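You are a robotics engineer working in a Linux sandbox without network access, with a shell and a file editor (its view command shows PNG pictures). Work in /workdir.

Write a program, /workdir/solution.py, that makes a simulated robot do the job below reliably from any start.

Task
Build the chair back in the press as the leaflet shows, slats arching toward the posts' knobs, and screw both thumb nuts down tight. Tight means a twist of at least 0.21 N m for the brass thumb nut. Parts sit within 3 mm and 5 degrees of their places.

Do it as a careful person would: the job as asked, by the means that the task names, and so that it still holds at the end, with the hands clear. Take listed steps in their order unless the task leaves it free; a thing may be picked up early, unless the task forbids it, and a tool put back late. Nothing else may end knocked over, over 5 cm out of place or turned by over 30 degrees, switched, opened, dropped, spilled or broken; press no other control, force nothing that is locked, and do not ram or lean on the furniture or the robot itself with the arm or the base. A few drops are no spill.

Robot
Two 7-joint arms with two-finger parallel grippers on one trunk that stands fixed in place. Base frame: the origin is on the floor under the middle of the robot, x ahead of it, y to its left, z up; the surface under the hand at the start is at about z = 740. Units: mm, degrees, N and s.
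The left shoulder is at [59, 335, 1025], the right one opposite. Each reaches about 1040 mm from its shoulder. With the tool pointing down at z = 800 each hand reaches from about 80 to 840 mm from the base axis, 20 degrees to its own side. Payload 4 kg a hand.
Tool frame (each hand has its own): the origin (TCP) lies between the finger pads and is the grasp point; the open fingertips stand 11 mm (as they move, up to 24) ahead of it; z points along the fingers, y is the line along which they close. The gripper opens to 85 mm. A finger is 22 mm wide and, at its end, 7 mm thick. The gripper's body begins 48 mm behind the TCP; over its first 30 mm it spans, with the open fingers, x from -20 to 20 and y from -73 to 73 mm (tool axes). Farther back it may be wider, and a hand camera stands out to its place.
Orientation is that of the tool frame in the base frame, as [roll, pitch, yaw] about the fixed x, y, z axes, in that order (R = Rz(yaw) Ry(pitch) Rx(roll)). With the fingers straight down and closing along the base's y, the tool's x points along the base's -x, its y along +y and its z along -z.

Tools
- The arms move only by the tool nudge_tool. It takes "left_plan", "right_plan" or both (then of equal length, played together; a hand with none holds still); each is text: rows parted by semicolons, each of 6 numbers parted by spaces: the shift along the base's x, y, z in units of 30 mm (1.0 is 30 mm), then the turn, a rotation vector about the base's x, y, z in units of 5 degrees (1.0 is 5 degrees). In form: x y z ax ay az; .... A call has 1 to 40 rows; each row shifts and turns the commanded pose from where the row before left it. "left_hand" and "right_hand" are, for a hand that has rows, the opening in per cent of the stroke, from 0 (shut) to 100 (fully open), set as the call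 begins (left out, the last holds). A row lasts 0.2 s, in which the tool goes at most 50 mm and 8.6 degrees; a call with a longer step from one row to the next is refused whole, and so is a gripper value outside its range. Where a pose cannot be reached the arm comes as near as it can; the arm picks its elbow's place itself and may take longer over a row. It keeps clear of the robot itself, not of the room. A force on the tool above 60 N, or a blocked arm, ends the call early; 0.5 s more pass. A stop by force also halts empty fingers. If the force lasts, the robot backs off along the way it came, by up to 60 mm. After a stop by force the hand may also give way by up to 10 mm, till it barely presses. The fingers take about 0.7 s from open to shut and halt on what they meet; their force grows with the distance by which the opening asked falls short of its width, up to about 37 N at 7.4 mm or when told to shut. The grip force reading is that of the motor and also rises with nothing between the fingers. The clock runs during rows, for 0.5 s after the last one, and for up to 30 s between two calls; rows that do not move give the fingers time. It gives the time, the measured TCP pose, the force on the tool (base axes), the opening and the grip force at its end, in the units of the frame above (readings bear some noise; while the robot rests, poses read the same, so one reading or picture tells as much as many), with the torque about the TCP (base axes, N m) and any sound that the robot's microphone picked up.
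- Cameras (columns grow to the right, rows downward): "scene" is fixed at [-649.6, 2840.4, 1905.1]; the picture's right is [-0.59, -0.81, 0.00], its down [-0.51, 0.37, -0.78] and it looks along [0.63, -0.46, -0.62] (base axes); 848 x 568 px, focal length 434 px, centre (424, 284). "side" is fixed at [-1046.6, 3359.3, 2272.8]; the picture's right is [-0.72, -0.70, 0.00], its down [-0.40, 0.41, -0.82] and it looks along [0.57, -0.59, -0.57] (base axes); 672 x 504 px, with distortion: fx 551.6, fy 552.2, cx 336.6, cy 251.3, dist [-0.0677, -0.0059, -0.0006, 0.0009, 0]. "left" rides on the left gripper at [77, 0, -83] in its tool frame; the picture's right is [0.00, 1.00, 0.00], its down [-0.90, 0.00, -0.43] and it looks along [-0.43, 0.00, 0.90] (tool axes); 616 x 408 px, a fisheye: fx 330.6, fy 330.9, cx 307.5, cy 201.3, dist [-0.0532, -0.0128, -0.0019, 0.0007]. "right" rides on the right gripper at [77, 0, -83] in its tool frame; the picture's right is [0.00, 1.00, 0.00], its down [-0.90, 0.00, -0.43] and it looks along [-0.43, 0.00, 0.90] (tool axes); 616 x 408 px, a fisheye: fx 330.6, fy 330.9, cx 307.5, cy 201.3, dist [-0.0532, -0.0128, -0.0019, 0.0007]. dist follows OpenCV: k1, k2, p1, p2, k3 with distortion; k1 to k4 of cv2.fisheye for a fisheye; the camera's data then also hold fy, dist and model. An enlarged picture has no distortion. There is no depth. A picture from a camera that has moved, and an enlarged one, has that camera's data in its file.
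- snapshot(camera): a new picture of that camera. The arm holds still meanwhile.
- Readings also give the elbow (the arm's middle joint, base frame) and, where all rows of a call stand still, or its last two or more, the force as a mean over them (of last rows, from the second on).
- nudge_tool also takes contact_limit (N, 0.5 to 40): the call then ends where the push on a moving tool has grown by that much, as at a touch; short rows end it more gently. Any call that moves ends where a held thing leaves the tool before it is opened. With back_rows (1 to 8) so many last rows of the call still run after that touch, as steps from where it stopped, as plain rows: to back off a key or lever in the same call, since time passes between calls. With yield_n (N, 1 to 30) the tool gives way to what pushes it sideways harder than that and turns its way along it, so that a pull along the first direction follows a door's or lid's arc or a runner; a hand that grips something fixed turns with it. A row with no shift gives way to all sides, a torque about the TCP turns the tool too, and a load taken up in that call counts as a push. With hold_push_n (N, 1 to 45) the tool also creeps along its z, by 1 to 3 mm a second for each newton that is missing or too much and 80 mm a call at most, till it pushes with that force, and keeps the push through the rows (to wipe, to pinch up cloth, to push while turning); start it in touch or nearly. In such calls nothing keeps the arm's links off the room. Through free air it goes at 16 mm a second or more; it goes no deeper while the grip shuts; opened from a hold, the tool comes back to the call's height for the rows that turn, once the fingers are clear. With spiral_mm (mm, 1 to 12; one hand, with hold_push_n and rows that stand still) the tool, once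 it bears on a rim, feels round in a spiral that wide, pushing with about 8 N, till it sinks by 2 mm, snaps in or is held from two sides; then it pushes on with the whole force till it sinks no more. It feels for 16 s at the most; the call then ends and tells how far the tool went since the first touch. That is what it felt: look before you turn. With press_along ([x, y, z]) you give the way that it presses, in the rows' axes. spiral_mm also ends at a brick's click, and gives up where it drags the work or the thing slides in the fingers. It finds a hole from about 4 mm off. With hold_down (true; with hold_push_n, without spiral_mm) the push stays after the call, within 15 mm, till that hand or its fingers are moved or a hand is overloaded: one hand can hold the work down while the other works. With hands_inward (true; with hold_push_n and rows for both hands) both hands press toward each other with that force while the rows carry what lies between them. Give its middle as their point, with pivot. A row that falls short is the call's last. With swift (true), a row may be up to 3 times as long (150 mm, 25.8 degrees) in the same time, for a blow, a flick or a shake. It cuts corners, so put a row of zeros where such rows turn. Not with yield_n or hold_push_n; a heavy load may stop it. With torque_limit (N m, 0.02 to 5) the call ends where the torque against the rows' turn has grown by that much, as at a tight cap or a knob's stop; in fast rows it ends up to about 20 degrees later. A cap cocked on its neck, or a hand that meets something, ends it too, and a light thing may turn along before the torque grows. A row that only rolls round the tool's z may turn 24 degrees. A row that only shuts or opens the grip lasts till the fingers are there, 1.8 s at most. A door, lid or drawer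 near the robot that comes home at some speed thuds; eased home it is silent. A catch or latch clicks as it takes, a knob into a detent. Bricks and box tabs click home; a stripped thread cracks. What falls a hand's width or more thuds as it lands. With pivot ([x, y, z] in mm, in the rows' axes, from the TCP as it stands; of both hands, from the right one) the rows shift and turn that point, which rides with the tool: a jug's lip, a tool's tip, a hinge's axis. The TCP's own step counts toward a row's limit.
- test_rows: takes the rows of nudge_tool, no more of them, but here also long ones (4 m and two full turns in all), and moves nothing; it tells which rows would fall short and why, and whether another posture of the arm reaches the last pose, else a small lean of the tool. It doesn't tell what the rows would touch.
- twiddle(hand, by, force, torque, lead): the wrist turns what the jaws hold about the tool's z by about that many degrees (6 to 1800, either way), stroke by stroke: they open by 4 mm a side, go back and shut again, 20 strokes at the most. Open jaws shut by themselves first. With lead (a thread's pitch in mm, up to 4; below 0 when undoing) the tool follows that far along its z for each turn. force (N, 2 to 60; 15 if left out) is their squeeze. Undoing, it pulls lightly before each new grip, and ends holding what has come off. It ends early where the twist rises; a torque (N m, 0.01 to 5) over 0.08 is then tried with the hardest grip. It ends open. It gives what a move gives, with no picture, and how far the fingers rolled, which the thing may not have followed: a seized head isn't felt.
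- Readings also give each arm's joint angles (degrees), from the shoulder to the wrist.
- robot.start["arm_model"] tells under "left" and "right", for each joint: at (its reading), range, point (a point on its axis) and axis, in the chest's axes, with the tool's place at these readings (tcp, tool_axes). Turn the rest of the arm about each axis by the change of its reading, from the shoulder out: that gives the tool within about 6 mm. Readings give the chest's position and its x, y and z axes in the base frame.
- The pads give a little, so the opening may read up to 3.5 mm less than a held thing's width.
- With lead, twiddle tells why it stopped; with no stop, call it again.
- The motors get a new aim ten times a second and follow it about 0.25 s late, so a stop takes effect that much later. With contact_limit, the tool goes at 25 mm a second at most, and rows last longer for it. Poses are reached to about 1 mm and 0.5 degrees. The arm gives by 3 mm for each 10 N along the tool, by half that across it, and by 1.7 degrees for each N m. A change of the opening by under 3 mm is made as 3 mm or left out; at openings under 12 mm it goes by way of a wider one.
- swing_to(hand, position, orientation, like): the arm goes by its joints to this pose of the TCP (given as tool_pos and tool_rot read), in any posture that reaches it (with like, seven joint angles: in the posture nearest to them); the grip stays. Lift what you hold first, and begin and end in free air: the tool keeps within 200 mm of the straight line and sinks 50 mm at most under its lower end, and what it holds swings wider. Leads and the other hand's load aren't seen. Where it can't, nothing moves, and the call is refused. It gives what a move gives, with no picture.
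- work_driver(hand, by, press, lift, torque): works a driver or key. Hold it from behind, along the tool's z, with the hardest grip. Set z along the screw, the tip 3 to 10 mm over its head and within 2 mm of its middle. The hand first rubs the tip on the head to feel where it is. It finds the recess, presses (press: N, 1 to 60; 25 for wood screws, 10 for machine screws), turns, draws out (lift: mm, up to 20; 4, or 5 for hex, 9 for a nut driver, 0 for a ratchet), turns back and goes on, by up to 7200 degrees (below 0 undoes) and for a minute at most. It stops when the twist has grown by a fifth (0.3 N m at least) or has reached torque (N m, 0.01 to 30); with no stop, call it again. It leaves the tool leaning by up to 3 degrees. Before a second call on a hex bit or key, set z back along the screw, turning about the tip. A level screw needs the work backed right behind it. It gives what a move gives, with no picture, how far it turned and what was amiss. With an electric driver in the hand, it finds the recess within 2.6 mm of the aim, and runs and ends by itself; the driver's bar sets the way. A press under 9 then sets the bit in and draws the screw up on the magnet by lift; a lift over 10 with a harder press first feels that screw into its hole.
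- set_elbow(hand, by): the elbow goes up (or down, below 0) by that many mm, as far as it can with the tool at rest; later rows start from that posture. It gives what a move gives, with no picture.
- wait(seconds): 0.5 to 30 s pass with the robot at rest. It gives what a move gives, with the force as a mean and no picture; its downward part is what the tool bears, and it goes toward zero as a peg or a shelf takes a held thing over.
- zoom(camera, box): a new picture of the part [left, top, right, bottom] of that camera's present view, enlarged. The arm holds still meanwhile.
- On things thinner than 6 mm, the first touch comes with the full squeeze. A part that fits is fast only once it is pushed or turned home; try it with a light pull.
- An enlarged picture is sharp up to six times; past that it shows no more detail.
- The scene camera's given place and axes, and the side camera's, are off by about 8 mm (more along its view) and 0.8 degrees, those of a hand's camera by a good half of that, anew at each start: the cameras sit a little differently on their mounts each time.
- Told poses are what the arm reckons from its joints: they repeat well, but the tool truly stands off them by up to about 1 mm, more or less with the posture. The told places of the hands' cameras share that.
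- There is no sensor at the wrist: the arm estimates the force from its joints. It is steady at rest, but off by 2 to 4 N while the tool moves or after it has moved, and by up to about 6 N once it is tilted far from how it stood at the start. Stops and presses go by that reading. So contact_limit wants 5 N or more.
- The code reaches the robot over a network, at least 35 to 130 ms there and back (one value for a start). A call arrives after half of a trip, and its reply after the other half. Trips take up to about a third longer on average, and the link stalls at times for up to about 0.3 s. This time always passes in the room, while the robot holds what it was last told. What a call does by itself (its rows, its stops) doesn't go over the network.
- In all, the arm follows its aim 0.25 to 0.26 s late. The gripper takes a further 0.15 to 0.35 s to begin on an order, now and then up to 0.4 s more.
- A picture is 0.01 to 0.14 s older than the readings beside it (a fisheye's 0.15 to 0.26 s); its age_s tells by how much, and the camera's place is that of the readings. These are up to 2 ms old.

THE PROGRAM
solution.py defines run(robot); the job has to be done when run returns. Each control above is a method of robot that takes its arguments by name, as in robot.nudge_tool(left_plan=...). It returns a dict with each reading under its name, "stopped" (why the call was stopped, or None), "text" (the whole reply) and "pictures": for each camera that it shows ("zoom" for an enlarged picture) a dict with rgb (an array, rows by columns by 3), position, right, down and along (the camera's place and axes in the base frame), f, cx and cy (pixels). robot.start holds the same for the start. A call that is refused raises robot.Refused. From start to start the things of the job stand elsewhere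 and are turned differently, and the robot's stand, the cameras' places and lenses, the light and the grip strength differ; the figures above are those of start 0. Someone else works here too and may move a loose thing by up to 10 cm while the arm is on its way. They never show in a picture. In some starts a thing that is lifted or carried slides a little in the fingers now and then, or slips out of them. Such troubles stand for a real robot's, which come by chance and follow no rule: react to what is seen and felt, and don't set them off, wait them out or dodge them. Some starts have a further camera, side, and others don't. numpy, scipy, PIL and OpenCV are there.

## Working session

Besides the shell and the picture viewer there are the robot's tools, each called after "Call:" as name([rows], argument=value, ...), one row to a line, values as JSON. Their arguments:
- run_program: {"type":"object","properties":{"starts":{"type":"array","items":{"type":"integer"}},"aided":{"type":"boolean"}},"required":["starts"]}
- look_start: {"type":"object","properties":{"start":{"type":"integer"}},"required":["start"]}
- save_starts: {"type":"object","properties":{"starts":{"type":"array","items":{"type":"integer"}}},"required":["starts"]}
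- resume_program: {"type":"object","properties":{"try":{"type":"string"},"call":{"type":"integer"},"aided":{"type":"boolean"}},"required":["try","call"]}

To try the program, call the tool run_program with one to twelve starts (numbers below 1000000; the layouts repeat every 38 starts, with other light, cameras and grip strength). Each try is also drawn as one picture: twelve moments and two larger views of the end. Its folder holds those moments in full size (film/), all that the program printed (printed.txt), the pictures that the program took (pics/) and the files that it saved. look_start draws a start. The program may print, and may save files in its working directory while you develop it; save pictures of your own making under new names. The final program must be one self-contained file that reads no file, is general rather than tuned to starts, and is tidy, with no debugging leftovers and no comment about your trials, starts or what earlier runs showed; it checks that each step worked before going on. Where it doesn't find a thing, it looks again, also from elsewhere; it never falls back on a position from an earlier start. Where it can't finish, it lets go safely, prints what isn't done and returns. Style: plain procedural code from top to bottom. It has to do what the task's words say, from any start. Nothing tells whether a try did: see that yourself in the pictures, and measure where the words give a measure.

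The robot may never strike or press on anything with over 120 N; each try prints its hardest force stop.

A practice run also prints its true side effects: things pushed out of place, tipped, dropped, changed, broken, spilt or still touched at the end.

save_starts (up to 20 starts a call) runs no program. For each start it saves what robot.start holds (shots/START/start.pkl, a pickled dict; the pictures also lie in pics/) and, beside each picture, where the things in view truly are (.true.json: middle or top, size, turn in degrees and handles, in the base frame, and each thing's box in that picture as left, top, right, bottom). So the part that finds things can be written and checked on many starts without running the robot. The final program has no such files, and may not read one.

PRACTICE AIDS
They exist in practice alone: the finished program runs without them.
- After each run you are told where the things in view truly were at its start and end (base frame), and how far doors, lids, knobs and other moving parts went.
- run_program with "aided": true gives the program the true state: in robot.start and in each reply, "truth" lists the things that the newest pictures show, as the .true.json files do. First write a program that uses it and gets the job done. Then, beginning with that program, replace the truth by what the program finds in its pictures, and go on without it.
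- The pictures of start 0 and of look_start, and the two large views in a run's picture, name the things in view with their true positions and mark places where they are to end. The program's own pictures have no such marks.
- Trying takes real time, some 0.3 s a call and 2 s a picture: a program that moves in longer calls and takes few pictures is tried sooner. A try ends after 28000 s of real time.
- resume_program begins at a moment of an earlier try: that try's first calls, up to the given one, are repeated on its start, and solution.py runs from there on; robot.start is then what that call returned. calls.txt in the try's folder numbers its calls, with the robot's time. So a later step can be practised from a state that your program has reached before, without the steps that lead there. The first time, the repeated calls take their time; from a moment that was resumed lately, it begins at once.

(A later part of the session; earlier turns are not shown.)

View /workdir/v/a.png

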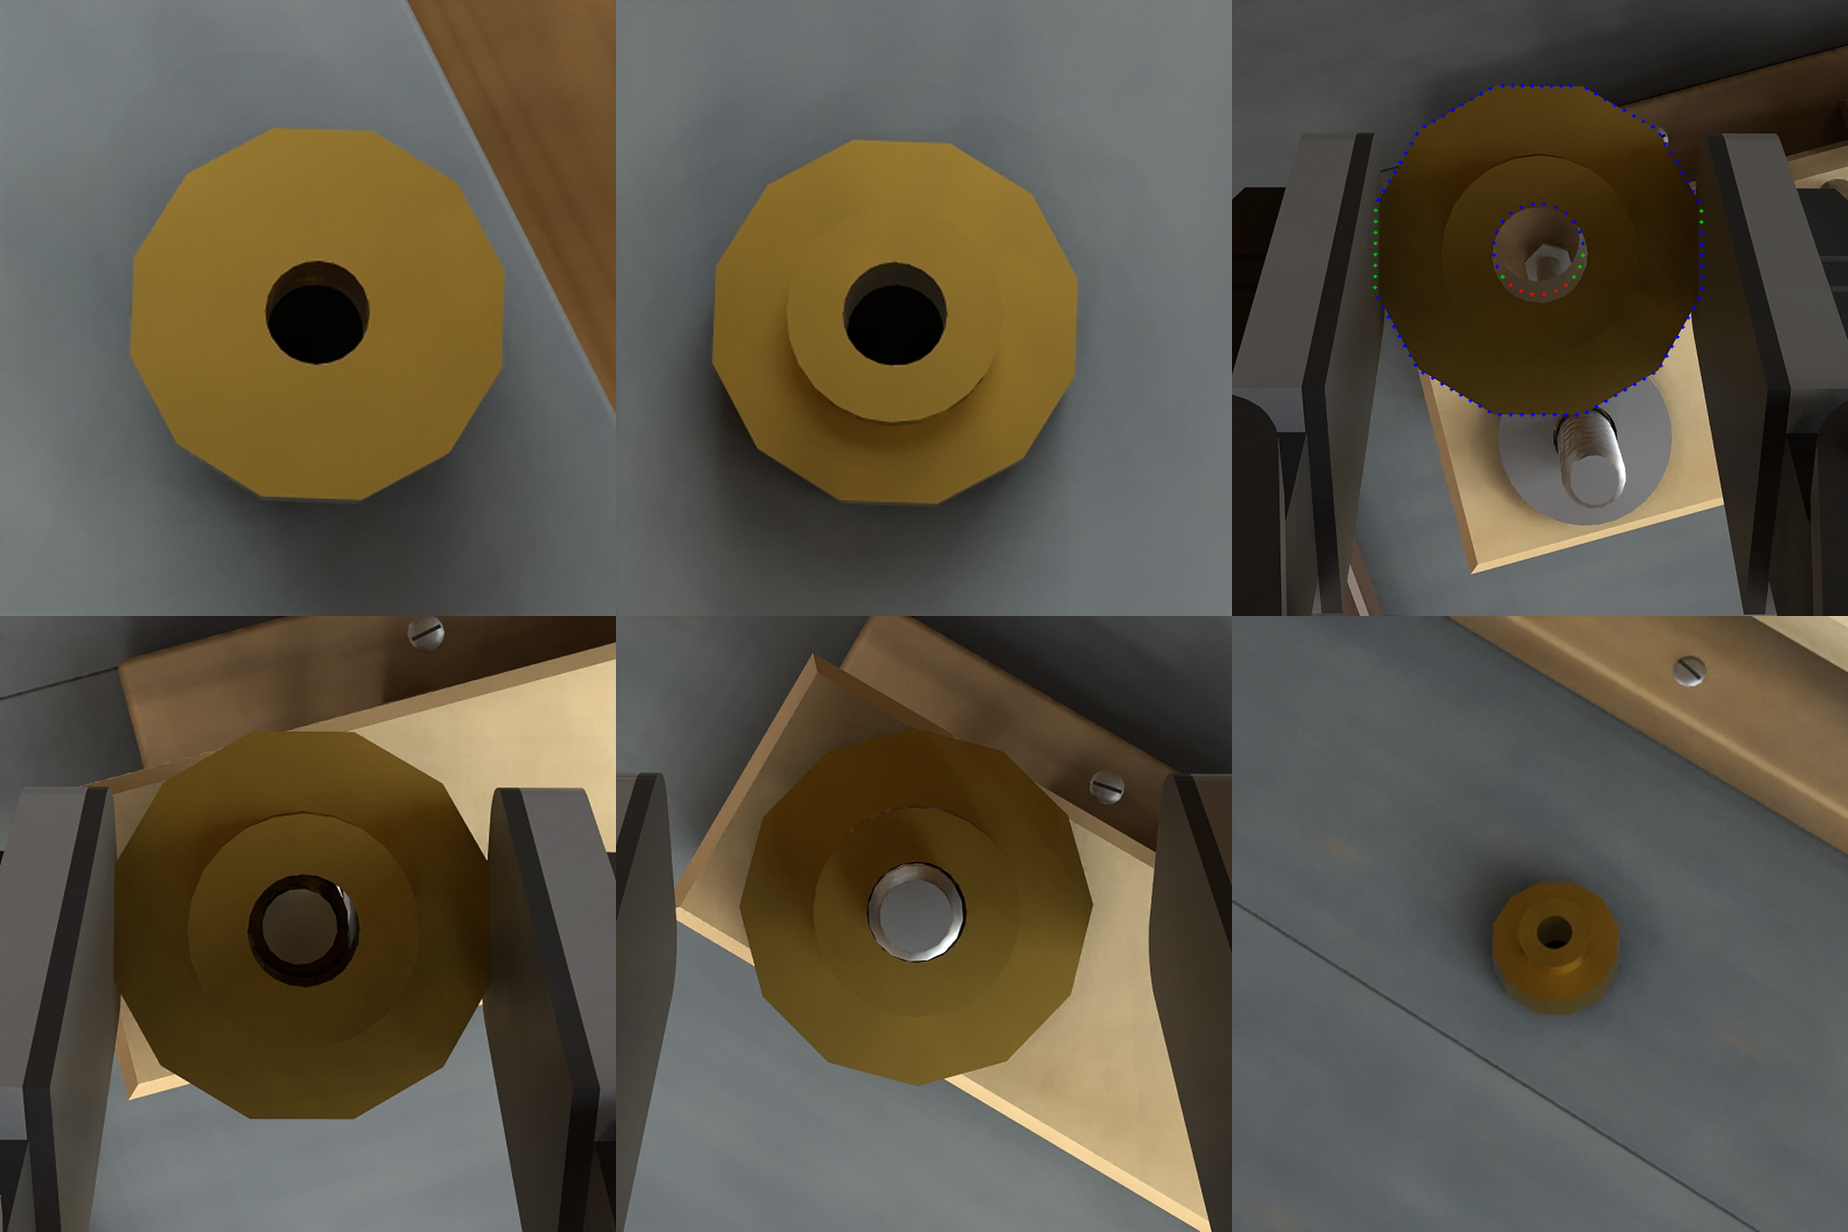

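```bash
cd /workdir && wc -l src/*.py && cat src/a_geom.py src/b_arm.py
```

```text
  134 src/a_geom.py
  361 src/b_arm.py
  167 src/c_fit.py
   86 src/d_look.py
  114 src/e_parts.py
   84 src/f_find.py
  131 src/g_plan.py
  179 src/h_survey.py
  280 src/i_carry.py
  108 src/j_screw.py
   36 src/k_run.py
   75 src/z_log.py
 1755 total
import itertools

import cv2
import numpy as np
from scipy.ndimage import gaussian_filter1d
from scipy.spatial import ConvexHull
from scipy.spatial.distance import cdist
from scipy.spatial.transform import Rotation

# ---------------------------------------------------------------- poses (4x4, mm and degrees)

UP = np.array([0.0, 0.0, 1.0])


def frame(at=(0, 0, 0), turn=(0, 0, 0)):
    pose = np.eye(4)
    pose[:3, :3] = Rotation.from_rotvec(np.radians(turn)).as_matrix()
    pose[:3, 3] = at
    return pose


def shift(x=0.0, y=0.0, z=0.0):
    return frame((x, y, z))


def turn(x=0.0, y=0.0, z=0.0):
    return frame(turn=(x, y, z))


def inv(pose):
    return np.linalg.inv(pose)


def apply(pose, points):
    return np.asarray(points, float) @ pose[:3, :3].T + pose[:3, 3]


def nudged(pose, step):
    """The pose shifted by step[:3] and turned about its origin by step[3:], both in base axes."""
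    out = turn(*step[3:]) @ pose
    out[:3, 3] = pose[:3, 3] + step[:3]
    return out


def gap(start, end):
    """The step that takes one pose to another."""
    spin = Rotation.from_matrix(end[:3, :3] @ start[:3, :3].T).as_rotvec(degrees=True)
    return np.r_[end[:3, 3] - start[:3, 3], spin]


def size(vector):
    return float(np.linalg.norm(vector))


def unit(vectors):
    vectors = np.asarray(vectors, float)
    return vectors / np.maximum(np.linalg.norm(vectors, axis=-1, keepdims=True), 1e-9)


def yaw_of(pose):
    return float(np.degrees(np.arctan2(pose[1, 0], pose[0, 0])))


def tilt_of(pose):
    return float(np.degrees(np.arccos(np.clip(pose[2, 2], -1, 1))))


def aim(at, heading, pitch):
    """A tool pose whose fingers point `pitch` off straight down toward `heading`, camera on top."""
    return frame(at) @ turn(z=heading) @ turn(y=-pitch) @ turn(x=180)


# ---------------------------------------------------------------- shapes of the parts


def box(x0, x1, y0, y1, z0, z1):
    return np.array(list(itertools.product((x0, x1), (y0, y1), (z0, z1))), float)


def ring(radius, z, x=0.0, y=0.0, sides=24):
    angle = np.arange(sides) * 2 * np.pi / sides
    return np.c_[x + radius * np.cos(angle), y + radius * np.sin(angle), np.full(sides, z)]


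def lathe(profile, x=0.0, y=0.0, sides=24):
    return np.vstack([ring(radius, z, x, y, sides) for radius, z in profile])


def rectangle(half_x, half_y, z, x=0.0, y=0.0):
    return np.array([[x + a * half_x, y + b * half_y, z] for a, b in ((1, 1), (-1, 1), (-1, -1), (1, -1))])


def shape(solids, marks=(), spacing=2.0):
    """A part made of convex solids (point sets) and marks (closed lines, seen where they run counterclockwise).

    Its edges are kept as sample points, each with the edge's direction and the normals of the two
    faces that meet there."""
    planes, edges = [], []
    for points in solids:
        hull = ConvexHull(points)
        planes.append(np.unique(hull.equations.round(6), axis=0))
        for face, (corners, neighbours) in enumerate(zip(hull.simplices, hull.neighbors)):
            for k, other in enumerate(neighbours):
                one, two = hull.equations[face, :3], hull.equations[other, :3]
                if other > face and one @ two < 0.99995:
                    edges.append((points[corners[k - 1]], points[corners[k - 2]], one, two, one @ two < 0.88))
    for line in marks:
        normal = unit(np.cross(line[1] - line[0], line[2] - line[1]))
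        edges += [(a, b, normal, normal, True) for a, b in zip(line, np.roll(line, 1, axis=0))]
    rows = []
    for a, b, one, two, sharp in edges:
        length = size(b - a)
        count = int(np.clip(round(length / spacing), 1, 12 + length / spacing / 3))
        rows += [np.r_[a + (b - a) * (k + 0.5) / count, (b - a) / length, one, two, sharp] for k in range(count)]
    rows = np.array(rows)

    def solid_at(points):
        return np.any([(points @ each[:, :3].T + each[:, 3]).max(axis=1) < 0 for each in planes], axis=0)

    points, one, two = rows[:, :3], 0.3 * rows[:, 6:9], 0.3 * rows[:, 9:12]
    if len(solids) > 1:
        seam = (solid_at(points + one - two) | solid_at(points - one + two)) & ~solid_at(points + one + two)
        rows = rows[~(seam & (np.abs((one * two).sum(axis=1)) < 0.04))]
    return {"solids": solids, "planes": planes, "points": rows[:, :3], "along": rows[:, 3:6],
            "one": rows[:, 6:9], "two": rows[:, 9:12], "sharp": rows[:, 12] > 0}


def joined(things, radius=np.inf):
    """Several parts (shape, pose) as one, with only those edges that lie within a radius of its origin."""
    out = {key: np.vstack([part[key] @ pose[:3, :3].T for part, pose in things]) for key in ("along", "one", "two")}
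    out["points"] = np.vstack([apply(pose, part["points"]) for part, pose in things])
    out["sharp"] = np.hstack([part["sharp"] for part, _ in things])
    out = {key: rows[np.linalg.norm(out["points"], axis=1) < radius] for key, rows in out.items()}
    return dict(out, planes=[planes @ inv(pose) for part, pose in things for planes in part["planes"]])
# ---------------------------------------------------------------- the robot and its arms

HANDS = ("right", "left")
OTHER = {"left": "right", "right": "left"}
SIDE = {"left": 1, "right": -1}
UPPER_ARM, FOREARM, WRIST = 420.8, 314.4, 309.5
PARKED = {"left": np.array([-35.0, -20, 0, 95, 0, 80, 0]), "right": np.array([0.0, -25, 0, 90, 0, 85, 0])}
NOW = {}      # the robot and its latest readings
AIM = {}      # the pose that each tool was last told to take
NOTHING = np.zeros((0, 4))
LOAD = {"left": NOTHING, "right": NOTHING}      # balls round what a hand holds, in its frame
CHANCE = np.random.default_rng(0)


class Trouble(Exception):
    """A step did not work out."""


class Lost(Trouble):
    """A thing is not where it should be; the first argument tells where that is."""


def call(control, **arguments):
    reply = getattr(NOW["robot"], control)(**arguments)
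    NOW.update(reply)
    return reply


def tool(hand):
    pose = shift(*NOW[hand + "_tool_pos"])
    pose[:3, :3] = Rotation.from_euler("xyz", NOW[hand + "_tool_rot"], degrees=True).as_matrix()
    return pose


def joints(hand):
    return np.array(NOW[hand + "_joint angles"], float)


def opening(hand):
    return NOW[hand + "_gripper_width"]


def chain(hand, angles):
    """For each posture, a point on each joint's axis, the axes, and the tool's pose."""
    model, angles = NOW["arm_model"][hand], np.atleast_2d(angles)
    spin = np.tile(np.array(NOW["chest axes"], float).T, (len(angles), 1, 1))
    place = np.tile(np.array(NOW["chest position"], float), (len(angles), 1))
    points, axes = np.zeros((2, len(angles), 7, 3))
    for k, (point, axis) in enumerate(zip(np.array(model["point"]), unit(model["axis"]))):
        points[:, k], axes[:, k] = spin @ point + place, spin @ axis
        spin = spin @ Rotation.from_rotvec(np.radians(angles[:, k:k + 1] - model["at"][k]) * axis).as_matrix()
        place = points[:, k] - spin @ point
    poses = np.tile(np.eye(4), (len(angles), 1, 1))
    poses[:, :3, :3] = spin @ Rotation.from_matrix(np.array(model["tool_axes"]).T).as_matrix()
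    poses[:, :3, 3] = spin @ np.array(model["tcp"]) + place
    return points, axes, poses


def jacobian(points, axes, poses):
    """Tool speeds for each joint's speed: shifts in units of 300 mm, turns in radians."""
    return np.concatenate([np.cross(axes, poses[:, None, :3, 3] - points) / 300, axes], axis=2).transpose(0, 2, 1)


def settle(hand, angles, pose, rounds=3):
    """Bring the tool from nearby postures to the pose by the least change; also tells which got there."""
    for _ in range(rounds):
        points, axes, poses = chain(hand, angles)
        error = np.c_[(pose[:3, 3] - poses[:, :3, 3]) / 300,
                      Rotation.from_matrix(pose[:3, :3] @ poses[:, :3, :3].transpose(0, 2, 1)).as_rotvec()]
        speeds = jacobian(points, axes, poses)
        back = speeds.transpose(0, 2, 1)
        angles = angles + np.degrees(back @ np.linalg.solve(speeds @ back + 1e-5 * np.eye(6), error[..., None]))[..., 0]
    return angles, np.linalg.norm(error, axis=1) < 0.004


def stretch(hand, poses):
    """How far the wrist would be from the shoulder."""
    shoulder = chain(hand, np.zeros(7))[0][0, 1]
    return np.linalg.norm(poses[..., :3, 3] - WRIST * poses[..., :3, 2] - shoulder, axis=-1)


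def postures(hand, pose):
    """Postures all round the elbow's circle that put the tool at the pose."""
    points, axes, rest = chain(hand, np.zeros(7))
    shoulder, wrist = points[0, 1], pose[:3, 3] - WRIST * pose[:3, 2]
    span, line = size(wrist - shoulder), unit(wrist - shoulder)
    if not 250 < span < UPPER_ARM + FOREARM - 3:
        return np.zeros((0, 7))
    along = (UPPER_ARM ** 2 - FOREARM ** 2 + span ** 2) / (2 * span)
    aside = unit(np.cross(line, UP))
    swivel = np.radians(np.arange(-96, 97, 12))[:, None]
    elbow = along * line + np.sqrt(UPPER_ARM ** 2 - along ** 2) * (
        np.cos(swivel) * np.cross(aside, line) + np.sin(swivel) * aside)
    upper, fore = unit(elbow), unit(wrist - shoulder - elbow)
    hinge = unit(np.cross(upper, fore))
    first = Rotation.from_matrix(np.stack([np.cross(hinge, upper), hinge, upper], axis=2))
    second = Rotation.from_matrix(np.stack([np.cross(hinge, fore), hinge, fore], axis=2))
    last = second.inv() * Rotation.from_matrix(pose[:3, :3] @ rest[0, :3, :3].T)
    bend = np.degrees(np.arccos((upper * fore).sum(axis=1)))
    ways = [[angles, angles * (1, -1, 1) + (180, 0, 180)]
            for angles in (part.as_euler("ZYZ", degrees=True) for part in (first, last))]
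    angles = np.vstack([np.c_[a, bend, b] for a in ways[0] for b in ways[1]])
    angles, there = settle(hand, (angles * np.round(axes[0].sum(axis=1)) + 180) % 360 - 180, pose, 5)
    return angles[there & (slack(hand, angles) > 0)]


def limits(hand):
    """The ranges that the joints are kept in; the wrist is never bent backward."""
    low, high = np.array(NOW["arm_model"][hand]["range"]).T
    return np.maximum(low + 6, (-130, -60, -130, 0, -130, 2, -180)), np.minimum(high - 6, (130, 120, 130, 180, 130, 120, 180))


def slack(hand, angles):
    """How many degrees the nearest joint is from where it should stop."""
    low, high = limits(hand)
    return np.minimum(angles - low, high - angles).min(axis=-1)


def strain(hand, angles):
    """A cost that grows near the joints' stops and where the arm is nimble in too few ways."""
    nimble = np.linalg.svd(jacobian(*chain(hand, angles)), compute_uv=False)[:, -1]
    return (np.maximum(0, 1 - slack(hand, angles) / 20) ** 2 * 3 + np.maximum(0, 1 - nimble / 0.3) ** 2 * 5)


def between(start, end, length, angle):
    """Poses from after the start to the end, no farther apart than the length and the angle."""
    step = gap(start, end)
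    count = int(max(1, np.ceil(size(step[:3]) / length), np.ceil(size(step[3:]) / angle)))
    return [nudged(start, step * (k + 1) / count) for k in range(count)]


# ---------------------------------------------------------------- keeping clear of things


def fingertip(width):
    """How far the fingertips stand ahead of the grasp point."""
    return np.sqrt(57.5 ** 2 - (width / 2 - 5.7) ** 2) - 33.0


def hand_balls(width):
    """Balls (x, y, z, radius) that cover the gripper and the wrist, in the tool's frame."""
    tip, half = fingertip(width), width / 2
    finger = [(x, half + 4, tip - z, 4) for x in (-7.5, 0, 7.5) for z in (3.5, 11, 19)]
    finger += [(x, half + out, tip - z, r) for x in (-5, 5) for out, z, r in ((7, 29, 7), (13, 42, 12), (22, 52, 13))]
    finger += [(0, 30 + half / 2, -58, 17), (0, 50 + half / 5, -75, 17), (0, 18, -68, 22)]
    finger += [(-42, 10, -92, 18), (-42, 10, -110, 18), (55, 22, -152, 30)]
    body = [(0, 0, -110, 44), (80, 0, -98, 27)]
    body += [(0, 0, z, 52) for z in (-170, -215, -260)]
    return np.array(finger + [(x, -y, z, r) for x, y, z, r in finger] + body)


def carried(poses, balls):
    return np.einsum("nij,kj->nki", poses[:, :3, :3], balls[:, :3]) + poses[:, None, :3, 3]


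def arm_balls(hand, angles, width, load):
    """The centres, for each posture, and the radii of balls that cover an arm with its load."""
    points, _, poses = chain(hand, angles)
    share = np.linspace(0, 1, 7)[None, 1:, None]
    links = [points[:, a, None] + share * (points[:, b, None] - points[:, a, None]) for a, b in ((1, 3), (3, 5))]
    balls = np.vstack([hand_balls(width), load])
    radii = np.r_[62, 62, 62, 62, 66, 82, 62, 58, 58, 58, 58, 66, balls[:, 3]]
    return np.concatenate(links + [carried(poses, balls)], axis=1), radii


def room_for(centres, radii, blocks):
    """For each set of balls, the least distance to any of the blocks (pose, half sizes)."""
    least = np.full(len(centres), 60.0)
    low, high = centres.min(axis=0) - radii[:, None] - 60, centres.max(axis=0) + radii[:, None] + 60
    for pose, half in blocks:
        extent = np.abs(pose[:3, :3]) @ half
        near = ((high > pose[:3, 3] - extent) & (low < pose[:3, 3] + extent)).all(axis=1)
        if near.any():
            out = np.abs((centres[:, near] - pose[:3, 3]) @ pose[:3, :3]) - half
            distance = np.linalg.norm(np.maximum(out, 0), axis=2) + np.minimum(out.max(axis=2), 0)
            least = np.minimum(least, (distance - radii[near]).min(axis=1))
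    return least


def apart(hand, angles, width, load, others):
    """For each posture, the least distance to the other arm in any of its postures."""
    centres, radii = arm_balls(hand, angles, width, load)
    big = (radii > 16) | (np.arange(len(radii)) >= len(radii) - len(load))
    least = np.full(len(centres), 200.0)
    for posture in others:
        theirs, their_radii = arm_balls(OTHER[hand], posture, opening(OTHER[hand]), LOAD[OTHER[hand]])
        distance = (cdist(centres[:, big].reshape(-1, 3), theirs[0]) - their_radii).min(axis=1)
        least = np.minimum(least, (distance.reshape(len(centres), -1) - radii[big]).min(axis=1) - 55)
    return least


def room(hand, angles, width, load, blocks, others=None):
    """For each posture, the least distance to the blocks, to the arm's own upper part and to the other arm.

    The other arm is taken as it stands, unless postures are given for it."""
    centres, radii = arm_balls(hand, angles, width, load)
    big = np.flatnonzero((radii > 16) | (np.arange(len(radii)) >= len(radii) - len(load)))[10:]
    own = np.linalg.norm(centres[:, big, None] - centres[:, None, :4], axis=3) - radii[big, None]
    return np.min([room_for(centres, radii, blocks), own.min(axis=(1, 2)) - 55,
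                   apart(hand, angles, width, load, [joints(OTHER[hand])] if others is None else others)], axis=0)


def tracks_along(hand, angles, path, width, blocks):
    """For those postures from which the tool can follow the path: how the joints would go, and the strain."""
    tracks, cost = angles[:, None], np.zeros(len(angles))
    for pose in [path[0]] + [pose for a, b in zip(path, path[1:]) for pose in between(a, b, 35, 8)]:
        if len(tracks):
            angles, there = settle(hand, tracks[:, -1], pose)
            keep = there & (slack(hand, angles) > 0) & (room(hand, angles, width, NOTHING, blocks, [PARKED[OTHER[hand]]]) > 0)
            cost = np.maximum(cost, strain(hand, angles))[keep]
            tracks = np.concatenate([tracks, angles[:, None]], axis=1)[keep]
    return tracks, cost


def can_follow(hand, path, width, blocks):
    return len(tracks_along(hand, joints(hand)[None], [tool(hand)] + path, width, blocks)[0]) > 0


def best_track(hand, path, width, blocks):
    """The cost of the best way for the joints to take the tool along a path, and their postures on it."""
    tracks, cost = tracks_along(hand, postures(hand, path[0]), path, width, blocks)
    if not len(tracks):
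        return np.inf, None
    first = tracks[:, 0]
    centres, radii = arm_balls(hand, first, width, NOTHING)
    cost = cost + np.maximum(0, 1 - room_for(centres[:, :12], radii[:12], blocks) / 60) ** 2 * 2
    cost = cost + np.abs(first - joints(hand)).max(axis=1) / 120 + ((first[:, 0::2] / 130) ** 2).sum(axis=1) / 2
    return cost.min(), tracks[np.argmin(cost)]


def effort(start, end):
    """How long and how wide a swing between postures is."""
    change = np.abs(np.asarray(end) - start)
    return change.max(axis=-1) + 0.4 * change[..., :4].sum(axis=-1)


def free_share(starts, targets, free):
    """For each swing between postures, the share of it that can be gone through free postures."""
    counts = np.ceil(np.abs(targets - starts).max(axis=1) / 1.6).clip(1)
    done, going = np.zeros(len(starts)), np.ones(len(starts), bool)
    while going.any():
        shares = np.minimum(1, (done[going, None] + np.arange(1, 13)) / counts[going, None])
        angles = starts[going, None] + shares[..., None] * (targets - starts)[going, None]
        steps = free(angles.reshape(-1, 7)).reshape(-1, 12).cumprod(axis=1).sum(axis=1)
        done[going] += steps
        going[going] = (steps == 12) & (done < counts)[going]
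    return np.minimum(1, done / counts)


def shortened(way, free):
    """The cost and the postures of the shortest way that goes through some of a way's postures."""
    first, second = np.triu_indices(len(way), 1)
    clear = (second == first + 1) | (free_share(way[first], way[second], free) == 1)
    best = [(0.0, [])] + [(np.inf, [])] * (len(way) - 1)
    for a, b in zip(first[clear], second[clear]):
        best[b] = min(best[b], (best[a][0] + effort(way[a], way[b]) + 20, best[a][1] + [b]))
    return best[-1][0], list(way[best[-1][1]])


def route(hand, goal, blocks, straight):
    """Postures through which the arm can swing to the goal without touching anything, or None.

    Trees of free swings are grown from both ends until they meet."""
    ends, width = np.array([joints(hand), goal]), opening(hand)
    tight = room(hand, ends, width, LOAD[hand], blocks) - 2

    def free(angles):
        wanted = (tight + 1.5 * np.abs(angles[:, None] - ends).max(axis=2)).min(axis=1)
        return (room(hand, angles, width, LOAD[hand], blocks) >= np.minimum(22, wanted)) & (chain(hand, angles)[2][:, 2, 2] < 0)

    def grow(tree, targets):
        tips = np.array([branch[-1] for branch in tree])
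        nearest = effort(tips[:, None], targets).argmin(axis=0)
        shares = free_share(tips[nearest], targets, free)
        stops = tips[nearest] + (np.where(shares < 1, 0.7 * shares, 1)[:, None] * (targets - tips[nearest]))
        new = [tree[k] + [stop] for k, stop in zip(nearest, stops)]
        tree += [branch for branch in new if effort(*branch[-2:]) > 8]
        return new, shares == 1

    if straight and free_share(ends[:1], ends[1:], free)[0] == 1:
        return [goal]
    line, trees = np.linspace(*ends, 5), [[[end]] for end in ends]
    raised = [settle(hand, angles[None], shift(x=-back, z=up) @ pose, 5)[0][0]
              for angles, pose in zip(line, chain(hand, line)[2]) for up, back in ((70, 0), (140, 40), (220, 100), (60, 120))]
    for count in range(30):
        near = np.vstack([raised, line, (line + PARKED[hand]) / 2])
        targets = np.clip(CHANCE.normal(near, min(45, 4 * (count - straight) ** 2 + 1)), *limits(hand))
        mine = grow(trees[count % 2], targets)[0]
        theirs, met = grow(trees[1 - count % 2], np.array([branch[-1] for branch in mine]))
        ways = [np.array(a + b[-2::-1])[::1 - count % 2 * 2] for a, b, there in zip(mine, theirs, met) if there]
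        if ways:
            ways = sorted(ways, key=lambda way: effort(way[:-1], way[1:]).sum())[:4]
            return min((shortened(way, free) for way in ways), key=lambda result: result[0])[1]
    return None


# ---------------------------------------------------------------- moving


def swing(hand, goal):
    """Go by the joints, in pieces short enough for the tool to keep near a straight line; tells if it went."""
    start = joints(hand)
    track = chain(hand, np.linspace(start, goal, 21))[2]
    places = track[:, :3, 3]
    if (np.linalg.norm(places - np.linspace(places[0], places[-1], 21), axis=1).max() > 150
            or places[:, 2].min() < places[[0, -1], 2].min() - 35):
        return swing(hand, (start + goal) / 2) and swing(hand, goal)
    try:
        call("swing_to", hand=hand, position=places[-1].tolist(), like=goal.tolist(),
             orientation=Rotation.from_matrix(track[-1, :3, :3]).as_euler("xyz", degrees=True).tolist())
    except NOW["robot"].Refused:
        return False
    AIM[hand] = tool(hand) if NOW["stopped"] else track[-1]
    if NOW["stopped"]:
        raise Trouble(NOW["stopped"])
    return True


def travel(hand, goal, blocks):
    """Swing to a posture; tells whether a way there was found."""
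    for attempt in range(5):
        if np.abs(goal - joints(hand)).max() < 0.5:
            return True
        stops = route(hand, goal, blocks, attempt == 0)
        if stops is None:
            break
        if all(swing(hand, stop) for stop in stops):
            return not move(hand, [], rest=1)
    return False


def move(hand, poses, speed=150, width=None, rest=0, **options):
    """Take the tool along straight lines through the poses; tells whether it was stopped on the way."""
    steps = [AIM[hand]]
    for pose in poses:
        steps += between(steps[-1], pose, speed * 0.2, 8.5)
    steps += steps[-1:] * rest
    if width is not None:
        options[hand + "_hand"] = float(np.clip(width / 0.85, 0, 100))
    for first in range(0, len(steps) - 1, 40):
        piece = steps[first:first + 41]
        rows = [gap(a, b) / (30, 30, 30, 5, 5, 5) for a, b in zip(piece, piece[1:])]
        call("nudge_tool", **{hand + "_plan": ";".join(" ".join(f"{v:.5f}" for v in row) for row in rows)}, **options)
        AIM[hand] = piece[-1]
        if NOW["stopped"]:
            AIM[hand] = tool(hand)
            return True
    return False


def grip(hand, width):
    move(hand, [], width=width, rest=1)


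def move_exactly(hand, pose, span):
    """Take the tool to a pose, and make up for what it falls short by at the far end of a span."""
    move(hand, [pose], 80, rest=1)
    for _ in range(2):
        short = gap(tool(hand), pose)
        if size(short[:3]) + np.radians(size(short[3:])) * span > 0.7:
            move(hand, [nudged(AIM[hand], 0.8 * short)], rest=1)
```

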